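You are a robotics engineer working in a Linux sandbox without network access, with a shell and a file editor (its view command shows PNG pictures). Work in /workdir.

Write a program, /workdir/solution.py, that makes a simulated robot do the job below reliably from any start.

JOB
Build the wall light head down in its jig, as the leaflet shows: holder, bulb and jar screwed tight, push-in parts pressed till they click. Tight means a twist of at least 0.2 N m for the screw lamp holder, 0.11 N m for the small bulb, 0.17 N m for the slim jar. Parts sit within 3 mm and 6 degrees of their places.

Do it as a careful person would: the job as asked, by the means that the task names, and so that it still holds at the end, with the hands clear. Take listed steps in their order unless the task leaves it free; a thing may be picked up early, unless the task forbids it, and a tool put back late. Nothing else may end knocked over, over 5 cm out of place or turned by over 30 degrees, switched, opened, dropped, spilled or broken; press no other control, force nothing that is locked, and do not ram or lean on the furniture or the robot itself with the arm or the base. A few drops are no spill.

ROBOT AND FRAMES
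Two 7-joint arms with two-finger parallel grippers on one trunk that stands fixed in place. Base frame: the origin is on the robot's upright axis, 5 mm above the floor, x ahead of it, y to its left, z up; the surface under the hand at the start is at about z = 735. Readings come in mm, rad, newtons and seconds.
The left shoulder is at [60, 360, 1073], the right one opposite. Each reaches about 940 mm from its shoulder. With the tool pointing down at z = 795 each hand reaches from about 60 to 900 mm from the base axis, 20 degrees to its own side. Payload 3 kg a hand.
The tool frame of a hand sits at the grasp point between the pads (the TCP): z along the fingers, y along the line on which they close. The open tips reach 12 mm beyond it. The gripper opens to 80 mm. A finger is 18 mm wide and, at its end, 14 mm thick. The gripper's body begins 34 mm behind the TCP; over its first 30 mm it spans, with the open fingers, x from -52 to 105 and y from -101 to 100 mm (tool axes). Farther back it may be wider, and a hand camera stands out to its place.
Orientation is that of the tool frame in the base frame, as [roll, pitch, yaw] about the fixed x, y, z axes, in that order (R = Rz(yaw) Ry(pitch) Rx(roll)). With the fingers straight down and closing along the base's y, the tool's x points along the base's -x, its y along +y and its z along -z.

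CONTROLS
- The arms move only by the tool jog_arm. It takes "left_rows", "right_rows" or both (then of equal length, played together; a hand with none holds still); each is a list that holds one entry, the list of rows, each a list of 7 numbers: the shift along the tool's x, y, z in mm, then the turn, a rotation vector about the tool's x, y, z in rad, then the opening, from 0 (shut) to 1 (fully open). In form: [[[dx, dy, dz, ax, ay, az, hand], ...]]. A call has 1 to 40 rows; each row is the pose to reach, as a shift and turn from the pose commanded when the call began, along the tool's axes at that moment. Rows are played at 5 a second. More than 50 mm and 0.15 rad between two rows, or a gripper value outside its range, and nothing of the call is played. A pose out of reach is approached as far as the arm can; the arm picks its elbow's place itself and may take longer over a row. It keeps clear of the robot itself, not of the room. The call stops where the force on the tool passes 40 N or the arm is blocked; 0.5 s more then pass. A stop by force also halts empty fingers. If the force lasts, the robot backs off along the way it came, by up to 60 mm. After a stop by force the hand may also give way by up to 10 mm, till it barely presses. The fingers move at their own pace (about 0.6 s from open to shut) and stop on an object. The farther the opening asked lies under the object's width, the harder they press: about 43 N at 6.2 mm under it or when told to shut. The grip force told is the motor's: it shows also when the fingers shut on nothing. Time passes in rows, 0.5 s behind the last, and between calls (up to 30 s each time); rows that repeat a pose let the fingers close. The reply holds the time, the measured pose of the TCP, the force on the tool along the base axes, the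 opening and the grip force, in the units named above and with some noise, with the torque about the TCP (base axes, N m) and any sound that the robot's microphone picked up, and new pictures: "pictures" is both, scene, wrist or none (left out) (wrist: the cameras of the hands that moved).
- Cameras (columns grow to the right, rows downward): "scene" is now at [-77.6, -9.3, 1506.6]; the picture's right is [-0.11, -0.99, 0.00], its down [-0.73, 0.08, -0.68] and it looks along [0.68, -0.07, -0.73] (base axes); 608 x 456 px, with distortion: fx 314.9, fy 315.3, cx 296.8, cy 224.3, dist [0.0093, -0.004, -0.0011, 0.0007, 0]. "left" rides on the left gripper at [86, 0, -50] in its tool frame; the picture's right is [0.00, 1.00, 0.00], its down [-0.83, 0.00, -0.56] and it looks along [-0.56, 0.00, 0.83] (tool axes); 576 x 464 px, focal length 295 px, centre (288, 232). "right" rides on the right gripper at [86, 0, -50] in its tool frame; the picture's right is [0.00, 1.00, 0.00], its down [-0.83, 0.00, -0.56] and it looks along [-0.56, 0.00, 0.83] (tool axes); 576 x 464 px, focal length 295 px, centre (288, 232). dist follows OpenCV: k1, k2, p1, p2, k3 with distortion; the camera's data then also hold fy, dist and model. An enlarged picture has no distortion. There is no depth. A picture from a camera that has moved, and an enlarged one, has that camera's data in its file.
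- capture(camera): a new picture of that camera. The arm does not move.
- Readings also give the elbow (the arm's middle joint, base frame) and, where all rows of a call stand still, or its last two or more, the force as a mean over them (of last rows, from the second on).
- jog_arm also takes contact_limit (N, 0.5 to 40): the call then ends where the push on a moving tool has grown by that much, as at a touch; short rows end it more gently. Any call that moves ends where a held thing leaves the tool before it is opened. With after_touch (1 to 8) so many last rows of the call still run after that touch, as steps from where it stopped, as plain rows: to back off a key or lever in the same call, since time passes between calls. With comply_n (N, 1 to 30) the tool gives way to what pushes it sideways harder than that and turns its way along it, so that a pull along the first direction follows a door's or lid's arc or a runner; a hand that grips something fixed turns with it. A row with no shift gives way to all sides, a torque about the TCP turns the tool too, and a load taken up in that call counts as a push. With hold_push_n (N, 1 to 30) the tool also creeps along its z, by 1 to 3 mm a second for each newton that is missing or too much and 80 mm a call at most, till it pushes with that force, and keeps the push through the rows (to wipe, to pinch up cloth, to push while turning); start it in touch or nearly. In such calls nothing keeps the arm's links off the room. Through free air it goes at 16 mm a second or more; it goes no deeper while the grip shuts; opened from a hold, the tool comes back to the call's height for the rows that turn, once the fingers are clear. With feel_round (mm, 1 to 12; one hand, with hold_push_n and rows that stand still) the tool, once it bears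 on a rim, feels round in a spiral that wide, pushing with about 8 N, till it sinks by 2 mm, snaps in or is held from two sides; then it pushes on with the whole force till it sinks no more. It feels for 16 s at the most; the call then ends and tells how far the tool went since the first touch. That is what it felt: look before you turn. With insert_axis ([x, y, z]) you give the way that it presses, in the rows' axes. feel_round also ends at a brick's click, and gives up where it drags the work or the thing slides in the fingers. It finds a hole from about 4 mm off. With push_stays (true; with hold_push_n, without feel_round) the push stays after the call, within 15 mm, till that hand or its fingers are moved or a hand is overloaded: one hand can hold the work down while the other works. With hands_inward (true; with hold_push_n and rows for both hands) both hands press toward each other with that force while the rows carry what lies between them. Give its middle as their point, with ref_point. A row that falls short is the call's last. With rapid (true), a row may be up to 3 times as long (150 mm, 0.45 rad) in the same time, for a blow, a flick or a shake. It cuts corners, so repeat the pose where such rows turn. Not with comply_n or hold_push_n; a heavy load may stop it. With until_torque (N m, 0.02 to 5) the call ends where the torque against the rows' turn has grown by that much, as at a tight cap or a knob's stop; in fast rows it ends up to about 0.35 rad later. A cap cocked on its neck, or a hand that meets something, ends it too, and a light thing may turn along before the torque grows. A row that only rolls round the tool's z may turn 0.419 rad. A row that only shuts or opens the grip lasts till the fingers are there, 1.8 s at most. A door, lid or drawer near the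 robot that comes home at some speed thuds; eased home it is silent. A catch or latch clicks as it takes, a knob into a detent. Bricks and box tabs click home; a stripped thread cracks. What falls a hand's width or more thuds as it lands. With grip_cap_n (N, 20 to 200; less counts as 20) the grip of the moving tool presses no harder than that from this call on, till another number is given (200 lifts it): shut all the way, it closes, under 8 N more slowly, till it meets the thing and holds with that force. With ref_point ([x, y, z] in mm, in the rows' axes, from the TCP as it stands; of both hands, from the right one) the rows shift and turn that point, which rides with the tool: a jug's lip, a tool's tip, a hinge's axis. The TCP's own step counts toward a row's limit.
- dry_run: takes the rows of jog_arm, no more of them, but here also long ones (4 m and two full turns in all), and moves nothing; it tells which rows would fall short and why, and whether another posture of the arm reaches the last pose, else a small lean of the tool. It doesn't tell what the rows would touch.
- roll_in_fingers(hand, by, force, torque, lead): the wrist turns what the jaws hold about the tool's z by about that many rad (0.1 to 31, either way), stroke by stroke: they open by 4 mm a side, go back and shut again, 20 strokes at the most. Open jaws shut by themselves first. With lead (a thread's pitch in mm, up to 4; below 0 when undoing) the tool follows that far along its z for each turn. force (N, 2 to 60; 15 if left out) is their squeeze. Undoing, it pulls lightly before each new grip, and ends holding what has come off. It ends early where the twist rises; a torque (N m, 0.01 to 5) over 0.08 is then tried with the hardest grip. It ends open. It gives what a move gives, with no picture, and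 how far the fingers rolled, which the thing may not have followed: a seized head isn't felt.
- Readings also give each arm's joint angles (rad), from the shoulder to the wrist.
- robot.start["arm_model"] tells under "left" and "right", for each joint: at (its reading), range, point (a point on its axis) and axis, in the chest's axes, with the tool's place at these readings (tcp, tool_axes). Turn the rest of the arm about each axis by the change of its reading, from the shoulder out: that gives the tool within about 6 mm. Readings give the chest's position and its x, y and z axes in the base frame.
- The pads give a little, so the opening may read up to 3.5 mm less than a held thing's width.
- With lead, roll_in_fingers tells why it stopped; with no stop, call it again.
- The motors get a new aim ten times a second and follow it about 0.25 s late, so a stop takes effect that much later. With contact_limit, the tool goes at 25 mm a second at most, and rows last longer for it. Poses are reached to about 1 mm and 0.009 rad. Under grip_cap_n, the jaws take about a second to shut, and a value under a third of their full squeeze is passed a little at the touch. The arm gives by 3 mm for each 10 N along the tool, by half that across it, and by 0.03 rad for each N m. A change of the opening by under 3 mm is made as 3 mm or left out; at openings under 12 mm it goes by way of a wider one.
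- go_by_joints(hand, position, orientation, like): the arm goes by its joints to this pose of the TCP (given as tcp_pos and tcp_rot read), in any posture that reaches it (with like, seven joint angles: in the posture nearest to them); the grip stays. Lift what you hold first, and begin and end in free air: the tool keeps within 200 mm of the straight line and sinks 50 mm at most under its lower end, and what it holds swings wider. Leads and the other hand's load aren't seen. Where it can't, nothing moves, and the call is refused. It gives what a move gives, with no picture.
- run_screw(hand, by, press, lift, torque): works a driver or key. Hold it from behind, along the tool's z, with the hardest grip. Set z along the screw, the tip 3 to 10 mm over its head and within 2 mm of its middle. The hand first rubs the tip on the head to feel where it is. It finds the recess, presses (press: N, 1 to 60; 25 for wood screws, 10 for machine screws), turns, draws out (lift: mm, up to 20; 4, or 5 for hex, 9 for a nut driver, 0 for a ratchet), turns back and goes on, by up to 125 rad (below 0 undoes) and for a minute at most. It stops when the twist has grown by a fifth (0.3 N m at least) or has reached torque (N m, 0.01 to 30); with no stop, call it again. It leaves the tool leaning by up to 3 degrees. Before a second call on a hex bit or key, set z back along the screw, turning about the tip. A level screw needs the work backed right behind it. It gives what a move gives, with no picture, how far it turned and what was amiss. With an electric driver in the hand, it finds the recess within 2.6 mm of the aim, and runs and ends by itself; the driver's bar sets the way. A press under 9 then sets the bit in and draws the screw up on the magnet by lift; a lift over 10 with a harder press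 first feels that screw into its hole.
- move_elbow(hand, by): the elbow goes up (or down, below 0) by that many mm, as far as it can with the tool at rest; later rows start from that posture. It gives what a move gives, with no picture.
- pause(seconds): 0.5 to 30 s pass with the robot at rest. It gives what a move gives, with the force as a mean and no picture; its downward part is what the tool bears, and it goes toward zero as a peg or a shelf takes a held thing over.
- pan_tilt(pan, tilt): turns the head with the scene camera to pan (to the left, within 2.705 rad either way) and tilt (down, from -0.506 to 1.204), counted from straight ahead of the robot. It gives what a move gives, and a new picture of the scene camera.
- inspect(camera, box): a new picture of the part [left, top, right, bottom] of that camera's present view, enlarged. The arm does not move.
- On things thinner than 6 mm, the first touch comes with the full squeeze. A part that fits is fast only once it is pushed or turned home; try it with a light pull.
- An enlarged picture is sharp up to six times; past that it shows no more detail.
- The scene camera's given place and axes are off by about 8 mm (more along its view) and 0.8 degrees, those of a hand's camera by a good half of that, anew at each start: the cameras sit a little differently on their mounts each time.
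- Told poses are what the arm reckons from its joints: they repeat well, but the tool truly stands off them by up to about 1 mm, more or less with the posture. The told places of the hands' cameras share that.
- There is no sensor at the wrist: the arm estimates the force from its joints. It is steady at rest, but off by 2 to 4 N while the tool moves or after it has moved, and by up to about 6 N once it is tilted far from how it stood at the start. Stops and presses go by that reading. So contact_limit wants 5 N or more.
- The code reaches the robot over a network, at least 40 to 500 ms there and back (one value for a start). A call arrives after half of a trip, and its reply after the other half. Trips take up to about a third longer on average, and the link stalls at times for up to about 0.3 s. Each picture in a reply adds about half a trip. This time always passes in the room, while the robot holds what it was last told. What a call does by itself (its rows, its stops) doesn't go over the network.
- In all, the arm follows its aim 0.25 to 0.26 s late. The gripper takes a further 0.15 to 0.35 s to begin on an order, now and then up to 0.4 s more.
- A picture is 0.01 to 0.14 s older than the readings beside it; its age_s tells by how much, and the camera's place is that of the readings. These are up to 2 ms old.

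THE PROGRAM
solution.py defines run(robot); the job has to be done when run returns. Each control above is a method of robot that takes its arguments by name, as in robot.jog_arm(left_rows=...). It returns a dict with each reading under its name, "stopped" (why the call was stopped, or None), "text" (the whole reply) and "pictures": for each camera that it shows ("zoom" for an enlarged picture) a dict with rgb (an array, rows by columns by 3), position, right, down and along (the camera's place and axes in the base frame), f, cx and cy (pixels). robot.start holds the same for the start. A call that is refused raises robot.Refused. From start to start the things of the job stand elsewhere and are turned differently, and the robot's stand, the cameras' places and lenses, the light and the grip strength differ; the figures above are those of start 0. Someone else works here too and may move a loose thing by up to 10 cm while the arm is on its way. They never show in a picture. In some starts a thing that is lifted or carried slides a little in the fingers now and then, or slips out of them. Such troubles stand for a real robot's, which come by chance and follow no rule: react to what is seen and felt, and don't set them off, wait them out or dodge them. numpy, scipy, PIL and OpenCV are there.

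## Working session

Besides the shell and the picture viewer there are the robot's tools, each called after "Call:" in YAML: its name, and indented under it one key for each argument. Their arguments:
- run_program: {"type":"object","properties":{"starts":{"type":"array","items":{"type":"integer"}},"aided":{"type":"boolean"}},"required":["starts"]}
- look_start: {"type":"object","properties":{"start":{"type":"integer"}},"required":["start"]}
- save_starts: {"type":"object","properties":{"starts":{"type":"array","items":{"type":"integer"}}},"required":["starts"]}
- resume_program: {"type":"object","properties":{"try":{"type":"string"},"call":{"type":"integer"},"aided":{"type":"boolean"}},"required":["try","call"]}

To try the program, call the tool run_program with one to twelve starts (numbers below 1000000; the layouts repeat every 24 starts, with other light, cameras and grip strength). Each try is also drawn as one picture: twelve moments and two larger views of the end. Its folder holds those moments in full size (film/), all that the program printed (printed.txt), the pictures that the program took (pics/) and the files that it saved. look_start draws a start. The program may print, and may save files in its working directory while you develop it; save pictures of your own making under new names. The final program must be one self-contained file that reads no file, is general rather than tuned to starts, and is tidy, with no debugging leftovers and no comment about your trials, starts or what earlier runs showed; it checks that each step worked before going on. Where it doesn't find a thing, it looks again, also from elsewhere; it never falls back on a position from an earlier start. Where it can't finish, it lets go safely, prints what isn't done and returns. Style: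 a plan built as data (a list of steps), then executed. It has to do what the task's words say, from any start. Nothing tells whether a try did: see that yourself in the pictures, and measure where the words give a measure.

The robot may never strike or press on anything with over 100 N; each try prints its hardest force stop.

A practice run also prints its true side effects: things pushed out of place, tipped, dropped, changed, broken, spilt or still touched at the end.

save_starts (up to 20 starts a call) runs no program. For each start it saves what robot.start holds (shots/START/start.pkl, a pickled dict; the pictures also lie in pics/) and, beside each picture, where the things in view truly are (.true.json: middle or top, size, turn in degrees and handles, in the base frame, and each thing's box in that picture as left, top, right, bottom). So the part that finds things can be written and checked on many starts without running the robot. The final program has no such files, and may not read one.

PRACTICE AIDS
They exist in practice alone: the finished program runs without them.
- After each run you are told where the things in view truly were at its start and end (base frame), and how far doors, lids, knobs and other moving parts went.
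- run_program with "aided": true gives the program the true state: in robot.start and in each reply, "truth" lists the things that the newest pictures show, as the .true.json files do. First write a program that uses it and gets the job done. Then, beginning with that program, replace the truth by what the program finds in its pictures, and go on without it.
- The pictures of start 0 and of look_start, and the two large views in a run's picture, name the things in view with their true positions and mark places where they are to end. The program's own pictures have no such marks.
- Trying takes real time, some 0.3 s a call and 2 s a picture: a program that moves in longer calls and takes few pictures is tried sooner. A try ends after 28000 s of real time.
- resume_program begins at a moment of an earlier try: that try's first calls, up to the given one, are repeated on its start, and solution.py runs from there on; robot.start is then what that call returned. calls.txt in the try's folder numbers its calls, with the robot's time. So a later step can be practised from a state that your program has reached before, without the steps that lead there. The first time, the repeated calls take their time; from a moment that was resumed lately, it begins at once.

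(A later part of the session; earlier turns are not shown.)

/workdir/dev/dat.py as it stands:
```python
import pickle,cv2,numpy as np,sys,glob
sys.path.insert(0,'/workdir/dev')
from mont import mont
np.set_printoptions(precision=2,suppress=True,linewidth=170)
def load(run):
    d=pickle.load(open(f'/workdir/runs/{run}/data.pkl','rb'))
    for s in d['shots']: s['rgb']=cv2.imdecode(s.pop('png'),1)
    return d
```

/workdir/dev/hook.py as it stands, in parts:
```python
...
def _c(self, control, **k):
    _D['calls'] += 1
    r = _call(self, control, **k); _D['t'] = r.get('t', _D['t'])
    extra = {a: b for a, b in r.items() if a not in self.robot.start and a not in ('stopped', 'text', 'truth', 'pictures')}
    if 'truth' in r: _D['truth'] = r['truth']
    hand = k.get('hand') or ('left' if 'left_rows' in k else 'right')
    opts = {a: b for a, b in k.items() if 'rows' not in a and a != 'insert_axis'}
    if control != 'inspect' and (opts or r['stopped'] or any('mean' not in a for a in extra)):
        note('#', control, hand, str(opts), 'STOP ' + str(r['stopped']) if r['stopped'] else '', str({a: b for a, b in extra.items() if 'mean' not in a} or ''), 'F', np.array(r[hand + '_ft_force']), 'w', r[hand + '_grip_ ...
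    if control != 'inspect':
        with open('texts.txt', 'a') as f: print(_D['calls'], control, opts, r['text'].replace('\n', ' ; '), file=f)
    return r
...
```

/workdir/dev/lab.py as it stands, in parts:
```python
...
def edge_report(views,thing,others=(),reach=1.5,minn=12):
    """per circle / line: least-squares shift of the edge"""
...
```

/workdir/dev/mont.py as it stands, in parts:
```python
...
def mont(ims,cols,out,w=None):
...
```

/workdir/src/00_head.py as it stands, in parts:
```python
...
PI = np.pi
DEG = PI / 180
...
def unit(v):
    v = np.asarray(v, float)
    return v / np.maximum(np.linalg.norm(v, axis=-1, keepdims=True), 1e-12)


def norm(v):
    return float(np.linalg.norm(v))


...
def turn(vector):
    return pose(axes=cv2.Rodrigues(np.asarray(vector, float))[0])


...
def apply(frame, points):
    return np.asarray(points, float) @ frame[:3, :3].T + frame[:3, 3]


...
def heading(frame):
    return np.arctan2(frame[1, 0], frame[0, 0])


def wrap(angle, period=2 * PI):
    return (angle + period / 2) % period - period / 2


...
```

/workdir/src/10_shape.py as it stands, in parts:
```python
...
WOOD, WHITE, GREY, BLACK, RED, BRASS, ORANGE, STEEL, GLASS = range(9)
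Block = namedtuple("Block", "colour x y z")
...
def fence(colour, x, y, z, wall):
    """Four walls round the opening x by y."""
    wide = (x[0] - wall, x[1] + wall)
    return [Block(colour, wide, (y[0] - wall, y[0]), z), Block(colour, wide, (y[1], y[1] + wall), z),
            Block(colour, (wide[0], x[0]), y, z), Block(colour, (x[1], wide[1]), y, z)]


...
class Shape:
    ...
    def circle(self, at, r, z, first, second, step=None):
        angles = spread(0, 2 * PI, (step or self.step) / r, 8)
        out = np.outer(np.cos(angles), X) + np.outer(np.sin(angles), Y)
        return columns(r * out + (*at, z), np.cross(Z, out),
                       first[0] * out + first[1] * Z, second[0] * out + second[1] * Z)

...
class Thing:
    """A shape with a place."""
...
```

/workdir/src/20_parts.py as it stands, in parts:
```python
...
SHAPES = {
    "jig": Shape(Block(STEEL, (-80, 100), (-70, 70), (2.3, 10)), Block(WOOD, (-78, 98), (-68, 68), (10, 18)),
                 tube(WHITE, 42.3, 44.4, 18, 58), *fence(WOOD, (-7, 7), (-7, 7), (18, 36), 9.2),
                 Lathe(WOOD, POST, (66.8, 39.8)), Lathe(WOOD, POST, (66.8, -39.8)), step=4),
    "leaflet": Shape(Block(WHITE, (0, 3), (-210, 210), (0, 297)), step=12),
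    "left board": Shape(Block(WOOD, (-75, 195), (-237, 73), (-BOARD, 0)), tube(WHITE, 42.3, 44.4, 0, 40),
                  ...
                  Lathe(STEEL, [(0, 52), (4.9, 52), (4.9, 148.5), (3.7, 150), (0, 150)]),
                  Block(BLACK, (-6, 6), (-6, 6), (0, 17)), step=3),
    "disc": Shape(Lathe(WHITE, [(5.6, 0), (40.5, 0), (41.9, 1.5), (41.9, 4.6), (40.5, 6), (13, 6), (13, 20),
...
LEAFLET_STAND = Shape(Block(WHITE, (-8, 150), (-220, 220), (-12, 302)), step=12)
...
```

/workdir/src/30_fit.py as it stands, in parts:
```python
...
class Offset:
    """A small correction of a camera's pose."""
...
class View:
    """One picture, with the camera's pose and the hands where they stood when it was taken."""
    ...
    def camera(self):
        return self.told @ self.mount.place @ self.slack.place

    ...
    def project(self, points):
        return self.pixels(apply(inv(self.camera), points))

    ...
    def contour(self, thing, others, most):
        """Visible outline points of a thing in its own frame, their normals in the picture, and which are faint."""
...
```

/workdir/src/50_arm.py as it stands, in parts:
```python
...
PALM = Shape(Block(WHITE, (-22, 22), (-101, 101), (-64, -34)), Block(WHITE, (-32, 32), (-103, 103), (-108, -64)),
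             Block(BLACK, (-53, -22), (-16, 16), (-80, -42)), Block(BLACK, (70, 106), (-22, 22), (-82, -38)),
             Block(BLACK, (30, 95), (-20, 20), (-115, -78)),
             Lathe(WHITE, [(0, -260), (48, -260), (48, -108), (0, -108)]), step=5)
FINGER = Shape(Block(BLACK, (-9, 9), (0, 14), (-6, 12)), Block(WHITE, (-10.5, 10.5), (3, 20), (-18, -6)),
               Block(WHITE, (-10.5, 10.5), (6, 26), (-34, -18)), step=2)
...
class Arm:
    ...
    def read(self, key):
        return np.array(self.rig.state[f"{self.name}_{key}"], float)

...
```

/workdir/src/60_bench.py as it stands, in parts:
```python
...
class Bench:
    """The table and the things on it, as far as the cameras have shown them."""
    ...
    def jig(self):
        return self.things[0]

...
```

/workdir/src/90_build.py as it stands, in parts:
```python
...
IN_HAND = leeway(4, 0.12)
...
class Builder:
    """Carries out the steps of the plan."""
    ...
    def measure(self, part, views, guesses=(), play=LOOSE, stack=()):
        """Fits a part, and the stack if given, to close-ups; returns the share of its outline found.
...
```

```bash
cd /workdir; grep -v ' find ' runs/011_start15/log.txt | cut -c1-220 | head -50;  grep -v ' find ' runs/011_start14/log.txt | cut -c1-220| grep -E 'm0|#|probe|mounts'; tail -1 runs/011_start15/texts.txt | cut -c1-900
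```

```text
   0 look_about
   1  # jog_arm left {}  {"left joints allow a turn about the tool's z of": [3.491, -2.094]} F [ 1.5 -0.9  0.5] w 80.00
   2  # jog_arm right {}  {"right joints allow a turn about the tool's z of": [2.269, -3.491]} F [-1.2  0.5 -0.3] w 80.00
   3  # jog_arm left {}  {"left joints allow a turn about the tool's z of": [4.014, -1.571]} F [1.1 0.3 0.9] w 80.00
   8  # jog_arm left {}  {"left joints allow a turn about the tool's z of": [4.014, -1.571]} F [ 1.2 -0.8  1.3] w 80.00
  13  # jog_arm left {}  {"left joints allow a turn about the tool's z of": [4.887, -0.698]} F [-0.5  0.5  0.9] w 80.00
  18  # jog_arm left {}  {"left joints allow a turn about the tool's z of": [6.109, 0.0]} F [ 0.3 -0.4  1. ] w 80.00
  23  # jog_arm left {}  {"left joints allow a turn about the tool's z of": [4.538, -1.571]} F [ 2.2 -2.   0.6] w 80.00
  28  # jog_arm left {}  {"left joints allow a turn about the tool's z of": [2.094, -4.014]} F [ 0.9 -0.6  0.6] w 80.00
  33  # jog_arm left {}  {"left joints allow a turn about the tool's z of": [3.316, -2.967]} F [ 1.1 -1.2  0.1] w 80.00
  38  # jog_arm left {}  {"left joints allow a turn about the tool's z of": [2.269, -3.316]} F [ 1.   0.1 -0.5] w 80.00
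  43  # jog_arm left {}  {"left joints allow a turn about the tool's z of": [4.363, -1.92]} F [ 1.1 -1.1  0.5] w 80.00
  48  # jog_arm left {}  {"left joints allow a turn about the tool's z of": [3.665, -1.92]} F [ 1.9 -1.  -0.2] w 80.00
  53  # jog_arm left {}  {"left joints allow a turn about the tool's z of": [3.491, -2.269]} F [0.7 0.  0.4] w 80.00
  54  # jog_arm right {}  {"right joints allow a turn about the tool's z of": [1.571, -3.84]} F [0.4 1.6 0.2] w 80.00
  59  # jog_arm right {}  {"right joints allow a turn about the tool's z of": [0.698, -4.887]} F [-1.3  1.2 -0.3] w 80.00
  64  # jog_arm right {}  {"right joints allow a turn about the tool's z of": [0.0, -6.109]} F [ 0.3  0.9 -0.8] w 80.00
  69  # jog_arm right {}  {"right joints allow a turn about the tool's z of": [1.571, -4.363]} F [0.6 0.6 0. ] w 80.00
  74  # jog_arm right {}  {"right joints allow a turn about the tool's z of": [3.84, -2.269]} F [-0.2  1.1 -0.9] w 80.00
  79  # jog_arm right {}  {"right joints allow a turn about the tool's z of": [2.967, -3.316]} F [ 0.4  2.1 -1.2] w 80.00
  84  # jog_arm right {}  {"right joints allow a turn about the tool's z of": [3.316, -2.269]} F [ 0.2  0.8 -0.2] w 80.00
  89  # jog_arm right {}  {"right joints allow a turn about the tool's z of": [1.92, -4.189]} F [-1.1  1.3 -0.9] w 80.00
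  94  # jog_arm right {}  {"right joints allow a turn about the tool's z of": [2.094, -3.665]} F [-0.4  1.2 -0.7] w 80.00
  98 mounts <1.0 -4.1 1.0|0.0 0.2 -0.5> <-2.3 -0.3 2.1|-0.2 0.4 0.0>
  98 ===== step 0 hood t=93 cpu=127
  98 carry_out hood
  98  locate hood
  98   study hood
  99    # jog_arm right {}  {"right joints allow a turn about the tool's z of": [2.269, -3.491]} F [ 0.1  0.8 -0.9] w 80.00
 100     # jog_arm left {}  {"left joints allow a turn about the tool's z of": [5.411, -0.873]} F [2.5 0.2 0.6] w 80.00
 100    watch -> True
 102     # jog_arm left {}  {"left joints allow a turn about the tool's z of": [4.363, -1.396]} F [2.7 0.7 0.6] w 80.00
 102    watch -> True
 104     # jog_arm left {}  {"left joints allow a turn about the tool's z of": [3.491, -3.316]} F [ 1.8 -2.   1. ] w 80.00
 104    watch -> True
 105    m001 hood 3 share 0.88 moved [ 0.3 -0.7 -0. ] 0.1deg truth err [ 0.   1.  -0.4] tilt 0.1/0
 105  pick_up hood hood
 105   pick -> (0.04 left <622.1 356.0 882.6|0.0 0.1 151.6> (G(w9.8 t-0 z136) 23.80 4))
 105   take left hood G(w9.8 t-0 z136) 23.80
 106    # jog_arm left {}  {"left joints allow a turn about the tool's z of": [3.316, -2.618]} F [ 0.9 -1.4  0.8] w 45.00
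 107    m002 hood 1 share 0.90 moved [-0.4  0.3  0.1] 0.3deg truth err [-0.4  1.3 -0.2] tilt 0.3/0
 108    # jog_arm left {}  {"left joints allow a turn about the tool's z of": [3.84, -2.618]} F [ 0.9 -0.1  1.7] w 24.00
 109    # jog_arm left {}  {"left joints allow a turn about the tool's z of": [3.84, -2.618]} F [ 0.9 -0.2  1.7] w 24.00
 110    # jog_arm left {}  {"left joints allow a turn about the tool's z of": [3.84, -2.618]} F [ 0.1 -0.1  0.8] w 24.00
 111    # jog_arm left {}  {"left joints allow a turn about the tool's z of": [3.84, -2.618]} F [1.2 0.5 1.1] w 24.00
 112     # jog_arm left {'contact_limit': 7}  {"left joints allow a turn about the tool's z of": [3.84, -3.142]} F [1.  0.9 1.8] w 24.00
 112    probe -> 1.00
 113    # jog_arm left {}  {"left joints allow a turn about the tool's z of": [3.84, -3.142]} F [1.  0.2 1.4] w 9.50
 113    grip left 0 -> 9.50 26.80
 114   # jog_arm left {}  {"left joints allow a turn about the tool's z of": [3.84, -2.618]} F [ 1.6  0.  -1.1] w 9.50
   1  # jog_arm left {}  {"left joints allow a turn about the tool's z of": [3.491, -2.094]} F [ 0.4 -0.9  0.4] w 80.00
   2  # jog_arm right {}  {"right joints allow a turn about the tool's z of": [2.269, -3.491]} F [-1.7  1.6 -0.2] w 80.00
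   3  # jog_arm left {}  {"left joints allow a turn about the tool's z of": [4.014, -1.571]} F [ 0.5 -1.4 -0.3] w 80.00
   8  # jog_arm left {}  {"left joints allow a turn about the tool's z of": [4.189, -1.396]} F [ 1.6 -1.7  0.5] w 80.00
  13  # jog_arm left {}  {"left joints allow a turn about the tool's z of": [5.236, -0.349]} F [-0.3  1.  -0.2] w 80.00
  18  # jog_arm left {}  {"left joints allow a turn about the tool's z of": [6.109, 0.0]} F [ 1.5 -1.1 -1. ] w 80.00
  23  # jog_arm left {}  {"left joints allow a turn about the tool's z of": [4.538, -1.571]} F [ 2.3 -2.6  0.5] w 80.00
  28  # jog_arm left {}  {"left joints allow a turn about the tool's z of": [2.094, -4.363]} F [-0.2  1.   0.1] w 80.00
  33  # jog_arm left {}  {"left joints allow a turn about the tool's z of": [2.967, -3.316]} F [1.7 0.  0. ] w 80.00
  38  # jog_arm left {}  {"left joints allow a turn about the tool's z of": [2.618, -3.142]} F [ 0.2 -0.1  0.4] w 80.00
  43  # jog_arm left {}  {"left joints allow a turn about the tool's z of": [3.84, -1.745]} F [ 1.1 -1.3 -0.3] w 80.00
  48  # jog_arm left {}  {"left joints allow a turn about the tool's z of": [5.061, -1.92]} F [ 1.3 -0.6  1. ] w 80.00
  53  # jog_arm left {}  {"left joints allow a turn about the tool's z of": [4.189, -2.094]} F [ 0.7 -1.6 -0.6] w 80.00
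  54  # jog_arm right {}  {"right joints allow a turn about the tool's z of": [1.92, -4.014]} F [-0.5 -0.8 -0.2] w 80.00
  59  # jog_arm right {}  {"right joints allow a turn about the tool's z of": [2.094, -5.061]} F [-2.4  0.7  0.5] w 80.00
  64  # jog_arm right {}  {"right joints allow a turn about the tool's z of": [0.0, -6.283]} F [-1.  -0.6 -1. ] w 80.00
  69  # jog_arm right {}  {"right joints allow a turn about the tool's z of": [1.745, -4.712]} F [ 0.1  0.8 -0.7] w 80.00
  74  # jog_arm right {}  {"right joints allow a turn about the tool's z of": [3.84, -2.269]} F [-0.6  1.1  0.9] w 80.00
  79  # jog_arm right {}  {"right joints allow a turn about the tool's z of": [2.967, -2.618]} F [-1.2  1.6 -0.6] w 80.00
  84  # jog_arm right {}  {"right joints allow a turn about the tool's z of": [4.363, -2.094]} F [-0.3  1.1 -1. ] w 80.00
  89  # jog_arm right {}  {"right joints allow a turn about the tool's z of": [2.094, -3.491]} F [-1.4  0.1 -0.7] w 80.00
  94  # jog_arm right {}  {"right joints allow a turn about the tool's z of": [3.316, -3.491]} F [0.6 0.  0.7] w 80.00
  98 mounts <1.4 -0.1 -2.2|-0.5 0.2 -0.6> <-2.7 -0.3 -3.4|-0.1 0.3 0.2>
  99    # jog_arm right {}  {"right joints allow a turn about the tool's z of": [2.269, -3.491]} F [-1.7  0.   1. ] w 80.00
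 100     # jog_arm left {}  {"left joints allow a turn about the tool's z of": [3.665, -3.316]} F [0.2 0.  0.2] w 80.00
 102     # jog_arm left {}  {"left joints allow a turn about the tool's z of": [2.094, -4.538]} F [ 1.1 -2.1  0.5] w 80.00
 104     # jog_arm left {}  {"left joints allow a turn about the tool's z of": [1.396, -4.712]} F [-3.  -1.6  1.5] w 80.00
 105    m001 hood 3 share 0.87 moved [-0.4 -1.3 -0.6] 0.1deg truth err [-0.3 -0.6  0.2] tilt 0.1/0
 106    # jog_arm left {}  {"left joints allow a turn about the tool's z of": [3.316, -3.142]} F [ 1.1  0.4 -1.5] w 44.80
 107    m002 hood 1 share 0.89 moved [-0.2  0.3  0.3] 0.3deg truth err [-0.5 -0.3  0.5] tilt 0.3/0
 108    # jog_arm left {}  {"left joints allow a turn about the tool's z of": [3.665, -3.142]} F [-0.1 -0.4 -0.1] w 24.00
 109    # jog_arm left {}  {"left joints allow a turn about the tool's z of": [3.665, -3.142]} F [ 0.7 -0.6  0.7] w 24.00
 110    # jog_arm left {}  {"left joints allow a turn about the tool's z of": [3.665, -3.142]} F [ 0.7 -0.6  0.7] w 24.00
 111    # jog_arm left {}  {"left joints allow a turn about the tool's z of": [3.665, -3.142]} F [0.  0.  0.1] w 24.00
 112     # jog_arm left {'contact_limit': 7}  {"left joints allow a turn about the tool's z of": [3.665, -3.142]} F [ 1.4 -0.3  0.3] w 24.00
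 112    probe -> 1.07
 113    # jog_arm left {}  {"left joints allow a turn about the tool's z of": [3.665, -3.142]} F [ 1.1 -1.5  0.3] w 9.60
 114   # jog_arm left {}  {"left joints allow a turn about the tool's z of": [3.316, -3.142]} F [ 0.8 -0.2 -2.4] w 9.60
 115   # jog_arm left {}  {"left joints allow a turn about the tool's z of": [3.142, -3.491]} F [-0.5 -0.8 -1.1] w 9.60
 116    # jog_arm right {}  {"right joints allow a turn about the tool's z of": [2.793, -3.84]} F [-0.5 -1.6  0.9] w 80.00
 120    m003 hood 4 share 0.74 moved [ 0.6 -0.1  0.3] 0.3deg truth err [-0.1 -0.3  0. ] tilt 0.1/0
 121    # jog_arm left {}  {"left joints allow a turn about the tool's z of": [3.316, -3.316]} F [ 1.9 -1.6 -1.4] w 9.60
 122    # jog_arm left {}  {"left joints allow a turn about the tool's z of": [3.316, -3.316]} F [ 0.4  0.3 -1.5] w 9.60
 123    # jog_arm left {}  {"left joints allow a turn about the tool's z of": [3.316, -3.316]} F [-0.8 -1.8 -1.1] w 9.60
 127    m004 hood 4 share 0.80 moved [0.2 0.1 0.1] 0.1deg truth err [0.4 0.  0.3] tilt 0.1/0
 128    # jog_arm left {}  {"left joints allow a turn about the tool's z of": [3.491, -3.316]} F [ 0.3 -0.7 -1.1] w 9.60
 129    # jog_arm left {}  {"left joints allow a turn about the tool's z of": [3.491, -3.142]} F [ 0.4 -0.3 -0.5] w 9.60
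 130    # jog_arm left {}  {"left joints allow a turn about the tool's z of": [3.491, -3.316]} F [ 0.6 -0.7 -0.3] w 9.60
 131    # jog_arm left {}  {"left joints allow a turn about the tool's z of": [3.491, -3.316]} F [ 0.5 -0.5 -0.8] w 9.60
 135    m005 hood 4 share 0.81 moved [-0.4  0.3 -0.6] 0.2deg truth err [0.3 0.4 0.5] tilt 0.4/0
 136    # jog_arm left {}  {"left joints allow a turn about the tool's z of": [3.491, -3.142]} F [-0.8 -1.4 -1. ] w 9.60
 137    # jog_arm left {}  {"left joints allow a turn about the tool's z of": [3.491, -3.142]} F [-0.6 -1.1 -1.3] w 9.60
 138    # jog_arm left {}  {"left joints allow a turn about the tool's z of": [3.491, -3.142]} F [-0.2 -0.7 -2.2] w 9.60
 139    # jog_arm left {}  {"left joints allow a turn about the tool's z of": [3.491, -3.142]} F [-0.4  0.  -1.7] w 9.60
 143    m006 hood 4 share 0.81 moved [ 0.4 -0.6  0.5] 0.2deg truth err [-0.4  0.3  0.4] tilt 0.4/0
 144    # jog_arm left {}  {"left joints allow a turn about the tool's z of": [3.665, -2.967]} F [ 0.5 -0.4 -1.4] w 9.60
 145    # jog_arm left {}  {"left joints allow a turn about the tool's z of": [3.665, -2.967]} F [-0.1  0.  -1.9] w 9.60
 146    # jog_arm left {}  {"left joints allow a turn about the tool's z of": [3.665, -2.967]} F [ 0.6 -0.2 -1.4] w 9.60
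 147    # jog_arm left {}  {"left joints allow a turn about the tool's z of": [3.665, -2.967]} F [ 0.7  0.3 -1.4] w 9.60
 148    # jog_arm left {'contact_limit': 7} STOP stopped in row 10 (left hand): the force on the tool changed by as much as was asked; the commanded pose now lies on the row's line, as far along as the tool got {"left jo
 148   probe -> 17.58
 148   probe 17.58 <1.3 -0.1 15.5|0.1 -0.1 0.2>
146 jog_arm {'contact_limit': 7} t: 182.4 ; left_tcp_pos: [620.7, -21.0, 909.4] ; left_tcp_rot: [-3.142, 0.002, 1.746] ; left_ft_force: [1.6, -0.7, 2.4] ; left_ft_torque: [0.24, 0.15, 0.01] ; left_grip_width: 9.5 ; left_finger_force: 26.9 ; left_joint angles: [0.248, 0.613, 0.408, 1.677, -0.291, 0.913, -0.627] ; left_elbow: [288.0, 268.0, 1287.9] ; right_tcp_pos: [548.0, -182.8, 922.9] ; right_tcp_rot: [2.402, -0.148, -2.461] ; right_ft_force: [0.3, 1.2, 1.9] ; right_ft_torque: [-0.37, -0.12, 0.24] ; right_grip_width: 80.0 ; right_finger_force: 0.1 ; right_joint angles: [-0.305, 0.431, 0.499, 1.977, 0.398, 1.288, -0.632] ; right_elbow: [261.0, -382.2, 1330.1] ; left joints allow a turn about the tool's z of: [3.316, -3.316] ; chest position: [-0.2, -0.1, 1073.0] ; chest axes: [[1.0, 0.0, 0.0], [0.0, 1.0, 0.0], [0.0, 0.0, 1.0]] ; head pan, tilt: [-0.063, 0.887] ; stopped in row 9 (left ha
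```

```bash
cd /workdir && sed -i "s/if a not in self.robot.start and a not in/if a not in self.robot.start and 'allow a turn' not in a and a not in/" dev/hook.py && tail -1 runs/011_start15/texts.txt | cut -c880-; grep -E ' m0' runs/011_start15/log.txt; python3 -c "
import cv2,numpy as np
a=cv2.imread('runs/011_start14/m/006.jpg');b=cv2.imread('runs/011_start15/m/005.jpg')
cv2.imwrite('v/a.png',np.vstack([a[:,:1728],b[:,:1728]]))"
```

```text
ped in row 9 (left hand): the force on the tool changed by as much as was asked; the commanded pose now lies on the row's line, as far along as the tool got
 105    m001 hood 3 share 0.88 moved [ 0.3 -0.7 -0. ] 0.1deg truth err [ 0.   1.  -0.4] tilt 0.1/0
 107    m002 hood 1 share 0.90 moved [-0.4  0.3  0.1] 0.3deg truth err [-0.4  1.3 -0.2] tilt 0.3/0
 120    m003 hood 4 share 0.78 moved [ 0.3 -0.6  0.3] 0.4deg truth err [ 0.2  1.  -0.3] tilt 0.6/0
 128    m004 hood 4 share 0.81 moved [ 0.3  0.4 -0.3] 0.1deg truth err [ 0.7  0.3 -0.4] tilt 0.2/0
 133    m005 hood 4 share 0.73 moved [0.  0.  0.5] 0.2deg truth err [ 0.8  1.2 -0.1] tilt 0.2/0
 141    m006 hood 4 share 0.83 moved [ 0.1 -0.1  0.1] 0.3deg truth err [ 0.3  0.2 -0.4] tilt 0.3/0
```

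View /workdir/v/a.png

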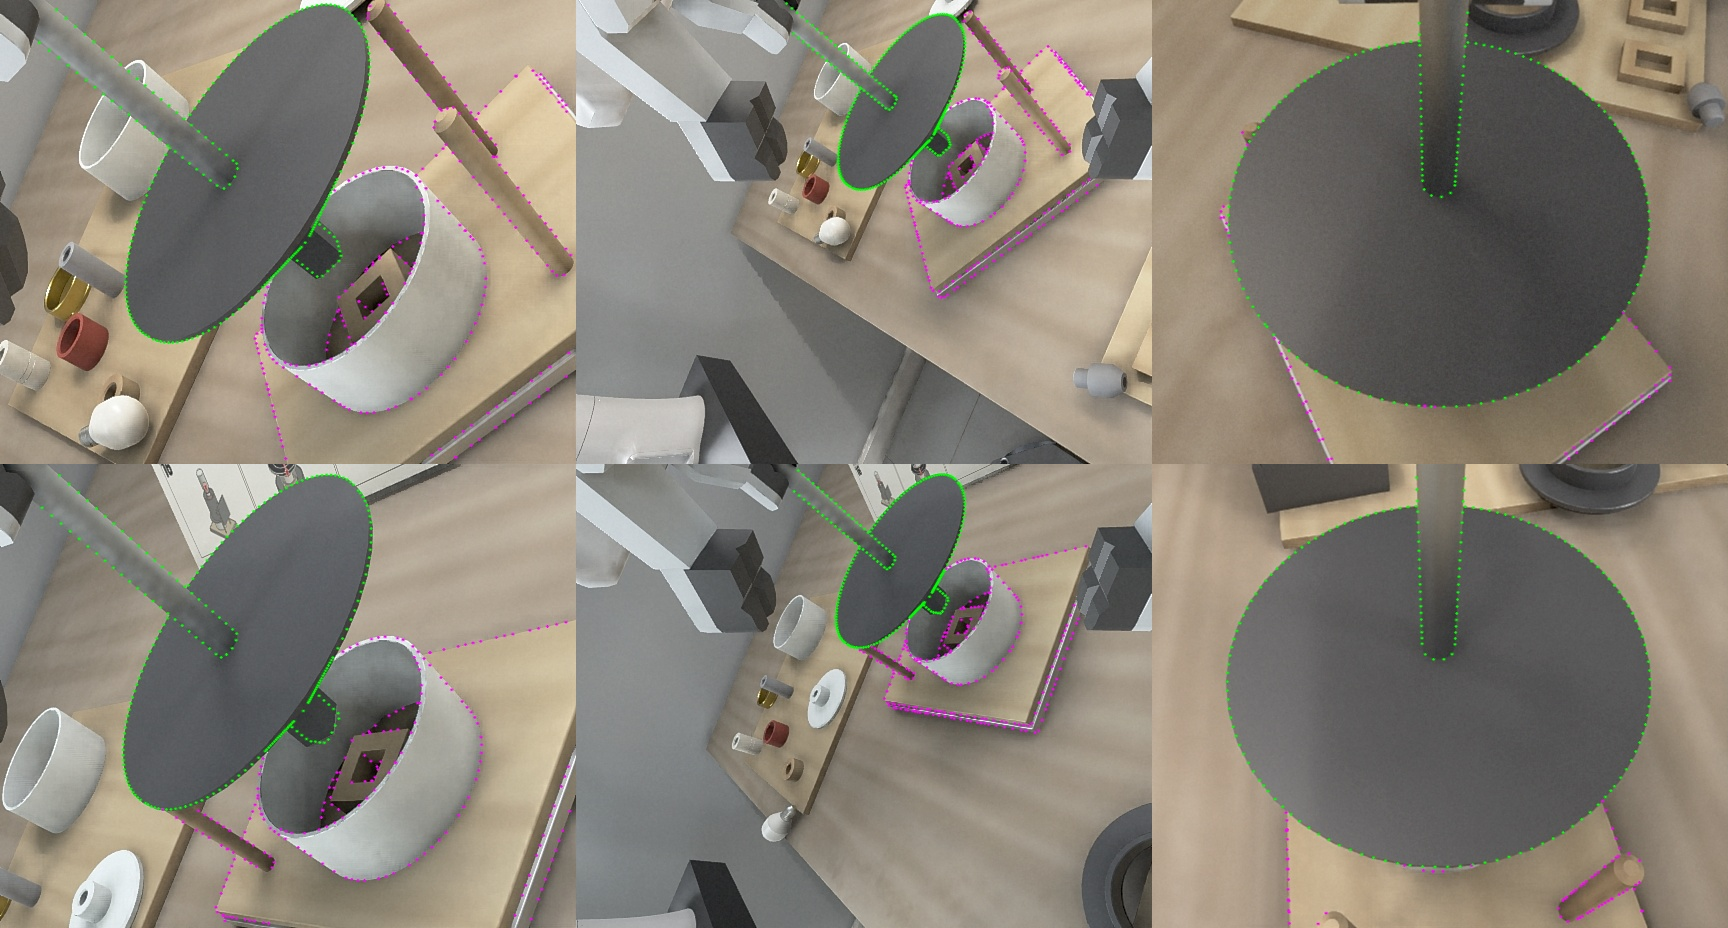

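```bash
cd /workdir && cat >> dev/lab.py <<'E'
def meas(run,n):
    d=pickle.load(open(f'/workdir/runs/{run}/m/{n:03d}.pkl','rb')); V=[]; sl={}
    for i,s in enumerate(d['views']):
        T=s['told']; p=dict(rgb=cv2.imdecode(s['png'],1),position=T[:3,3],right=T[:3,0],down=T[:3,1],along=T[:3,2],f=s['f'],cx=s['centre'][0]+.5,cy=s['centre'][1]+.5)
        m=Offset(); m.place=s['mount']; v=View(p,m,sl.setdefault(s['slack'],Offset()),[Thing(a,FINGER if a=='finger' else PALM,b) for a,b in s['hands']]); v.i=i; V.append(v)
    b=Bench(); b.things=[Thing(a,LEAFLET_STAND if a=='leaflet' else SHAPES[a],p) for a,p in d['things']]; b.stack=[b.things[k] for k in d['stack']]; b.height=b.jig.place[2,3]
    B=Builder.__new__(Builder); B.bench=b
    return B,b.things[d['part']],V
def crop(v,things,point,radius,size=400,gamma=0.55,others=()):
    c=v.project(point); r=radius*v.f/norm(point-v.camera[:3,3]); s=size/2/r
    up=unit(v.project(point+Z)-c); R=s*np.array([[-up[1],up[0]],[-up[0],-up[1]]]); A=np.column_stack([R,size/2-R@c])
    im=cv2.warpAffine((255*(v.rgb[...,::-1]/255)**gamma).astype('uint8'),A,(size,size),flags=cv2.INTER_CUBIC)
    for k,t in enumerate(things):
        p,n,_=v.contour(t,[o for o in [*things,*others] if o is not t],2000)
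        for q in v.project(apply(t.place,p))@R.T+A[:,2]: cv2.circle(im,(int(q[0]*16),int(q[1]*16)),14,(0,255,0) if k==0 else (255,0,255),-1,cv2.LINE_AA,4)
    return im
E
python3 - <<'E'
exec(open('/workdir/dev/lab.py').read())
ims=[]
for run,n,yaw in(('011_start14',3,None),('011_start14',6,-128),('011_start15',3,None),('011_start15',6,-140)):
    B,p,V=meas(run,n); B.measure(p,V,play=IN_HAND,stack=B.bench.stack)
    if yaw: p.place=p.place@turn((yaw*DEG-heading(p.place))*Z)
    ims.append(crop(V[0],[p,B.bench.jig] if yaw else [],apply(p.place,(0,0,-6)),30))
mont(ims,4,'v/a.png')
E
```

```text
(no output)
```

View /workdir/v/a.png

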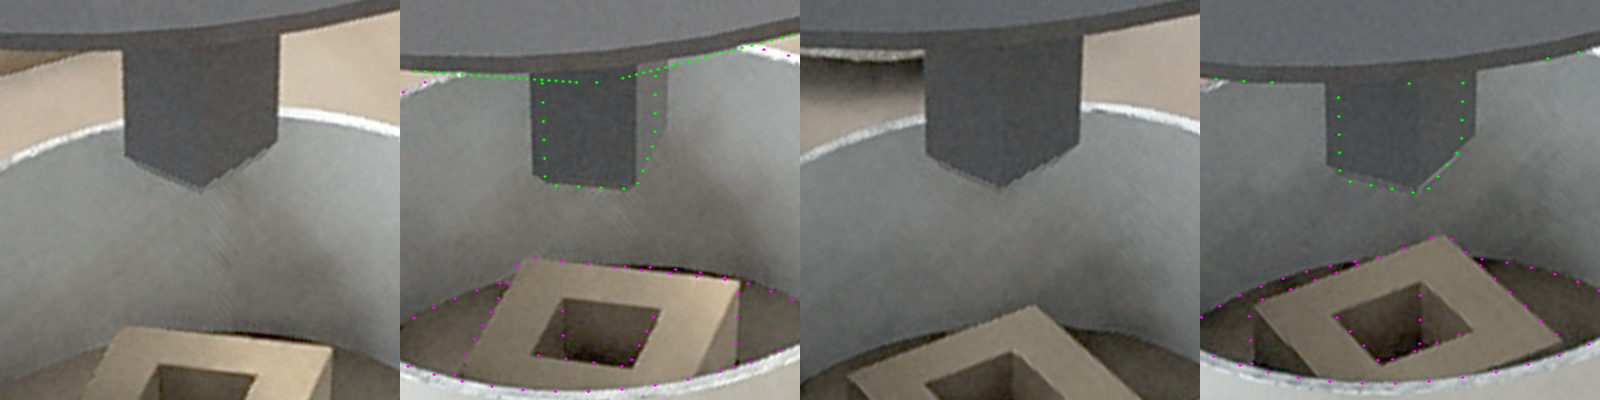

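```bash
cd /workdir && python3 - <<'E'
s=open('src/20_parts.py').read()
s=s.replace("Block(BLACK, (-6, 6), (-6, 6), (0, 17)), step=3)","Block(BLACK, (-7, 7), (-7, 7), (0.8, 20)), step=2.5)")
s=s.replace("*fence(WOOD, (-7, 7), (-7, 7), (18, 36), 9.2)","*fence(WOOD, (-7.4, 7.4), (-7.4, 7.4), (18, 36), 8.8)")
open('src/20_parts.py','w').write(s)
E
python3 - <<'E'
exec(open('/workdir/dev/lab.py').read())
for run,n,yaw in(('011_start14',3,None),('011_start14',6,-128),('011_start15',6,-140)):
    B,p,V=meas(run,n); print(B.measure(p,V,[p.place@turn(a*Z) for a in(.3,.6,.9,1.2)],play=IN_HAND,stack=B.bench.stack), wrap(heading(p.place)-(yaw or 0)*DEG,PI/2)/DEG)
    edge_report(V[:2],p,minn=8); 
    if n==6: edge_report(V[:2],B.bench.jig,[p],minn=10)
E
```

```text
0.7655939706176608 11.628661889073452
hood line *,-7,0.8 n11: 0.00 0.47 0.62 e0.14 | line -7,*,0.8 n12: 0.17 0.00 0.16 e0.18 | line -7,7,* n12: -0.09 0.06 0.00 e0.03 | line 7,-7,* n11: -0.00 0.00 0.00 e0.04 | rim@0,0 r4.9 z52 n11: -0.26 -0.09 e0.04 | rim@0,0 r62 z50 n87: -0.02 -0.05 e0.03 | rim@0,0 r62 z52 n144: 0.04 -0.04 e0.03 | side@0,0 r4.9 z52 n98: 0.03 0.00 e0.09 | side@0,0 r8 z17 n76: -0.42 0.00 e0.39
0.8337474752031832 -4.593974421535841
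hood line *,-7,0.8 n12: 0.00 0.01 0.02 e0.05 | line -7,-7,* n14: 0.03 0.01 0.00 e0.04 | line 7,*,0.8 n12: -0.62 0.00 0.28 e0.24 | line 7,7,* n8: -0.00 -0.00 0.00 e0.01 | rim@0,0 r4.9 z52 n10: -0.38 -0.16 e0.05 | rim@0,0 r62 z50 n103: 0.04 -0.02 e0.03 | rim@0,0 r62 z52 n164: 0.02 -0.06 e0.04 | side@0,0 r4.9 z52 n98: 0.02 0.00 e0.08 | side@0,0 r8 z17 n87: -0.48 0.00 e0.24
jig line *,-68,10 n54: 0.00 -0.44 -0.37 e0.22 | line *,-70,2.3 n40: 0.00 0.08 0.06 e0.15 | line *,16.2,36 n16: 0.00 -0.02 -0.03 e0.04 | line *,68,18 n24: 0.00 -0.12 -0.18 e0.04 | line -16.2,*,36 n14: 0.36 0.00 -0.18 e0.04 | line -78,*,18 n50: 0.03 0.00 -0.03 e0.08 | line 100,*,10 n28: 0.47 0.00 0.04 e0.07 | line 98,*,18 n33: 0.25 0.00 0.02 e0.19 | rim@0,0 r42.3 z18 n29: 0.45 -0.04 e0.29 | rim@0,0 r42.3 z58 n60: 0.46 0.38 e0.15 | rim@0,0 r44.4 z18 n59: -0.02 -0.13 e0.21 | rim@0,0 r44.4 z58 n52: 0.13 0.47 e0.41 | side@0,0 r44.4 z18 n40: 0.08 0.00 e0.13 | side@66.8,-39.8 r4 z18 n78: -0.06 0.00 -0.07 -0.00 e0.08 | side@66.8,39.8 r4 z18 n64: -0.08 0.00 -0.18 -0.01 e0.05
0.8398980115653993 -40.84101871904877
hood line -7,-7,* n9: -0.07 -0.13 0.00 e0.04 | line 7,7,* n8: 0.23 0.55 0.00 e0.01 | rim@0,0 r4.9 z52 n11: -0.04 0.15 e0.12 | rim@0,0 r62 z50 n112: 0.00 -0.03 e0.04 | rim@0,0 r62 z52 n169: 0.03 -0.01 e0.03 | side@0,0 r4.9 z52 n100: 0.05 0.00 e0.06
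jig line *,-16.2,36 n16: 0.00 0.09 -0.07 e0.05 | line *,-68,18 n40: 0.00 0.16 -0.15 e0.07 | line *,68,10 n58: 0.00 0.09 -0.02 e0.67 | line *,70,2.3 n46: 0.00 -0.64 0.16 e0.29 | line -78,*,10 n42: 0.08 0.00 0.05 e0.09 | line -80,*,2.3 n23: 0.04 0.00 0.02 e0.09 | line 16.2,*,36 n16: -0.10 0.00 -0.13 e0.04 | line 98,*,18 n27: -0.15 0.00 -0.23 e0.09 | rim@0,0 r42.3 z18 n31: 0.10 0.22 e0.09 | rim@0,0 r42.3 z58 n58: 0.18 0.30 e0.05 | rim@0,0 r44.4 z18 n45: 0.08 0.21 e0.08 | rim@0,0 r44.4 z58 n47: 0.26 0.06 e0.20 | side@0,0 r44.4 z18 n40: 0.27 0.00 e0.10 | side@66.8,39.8 r4 z18 n56: -0.11 0.00 -0.01 -0.05 e0.05
```

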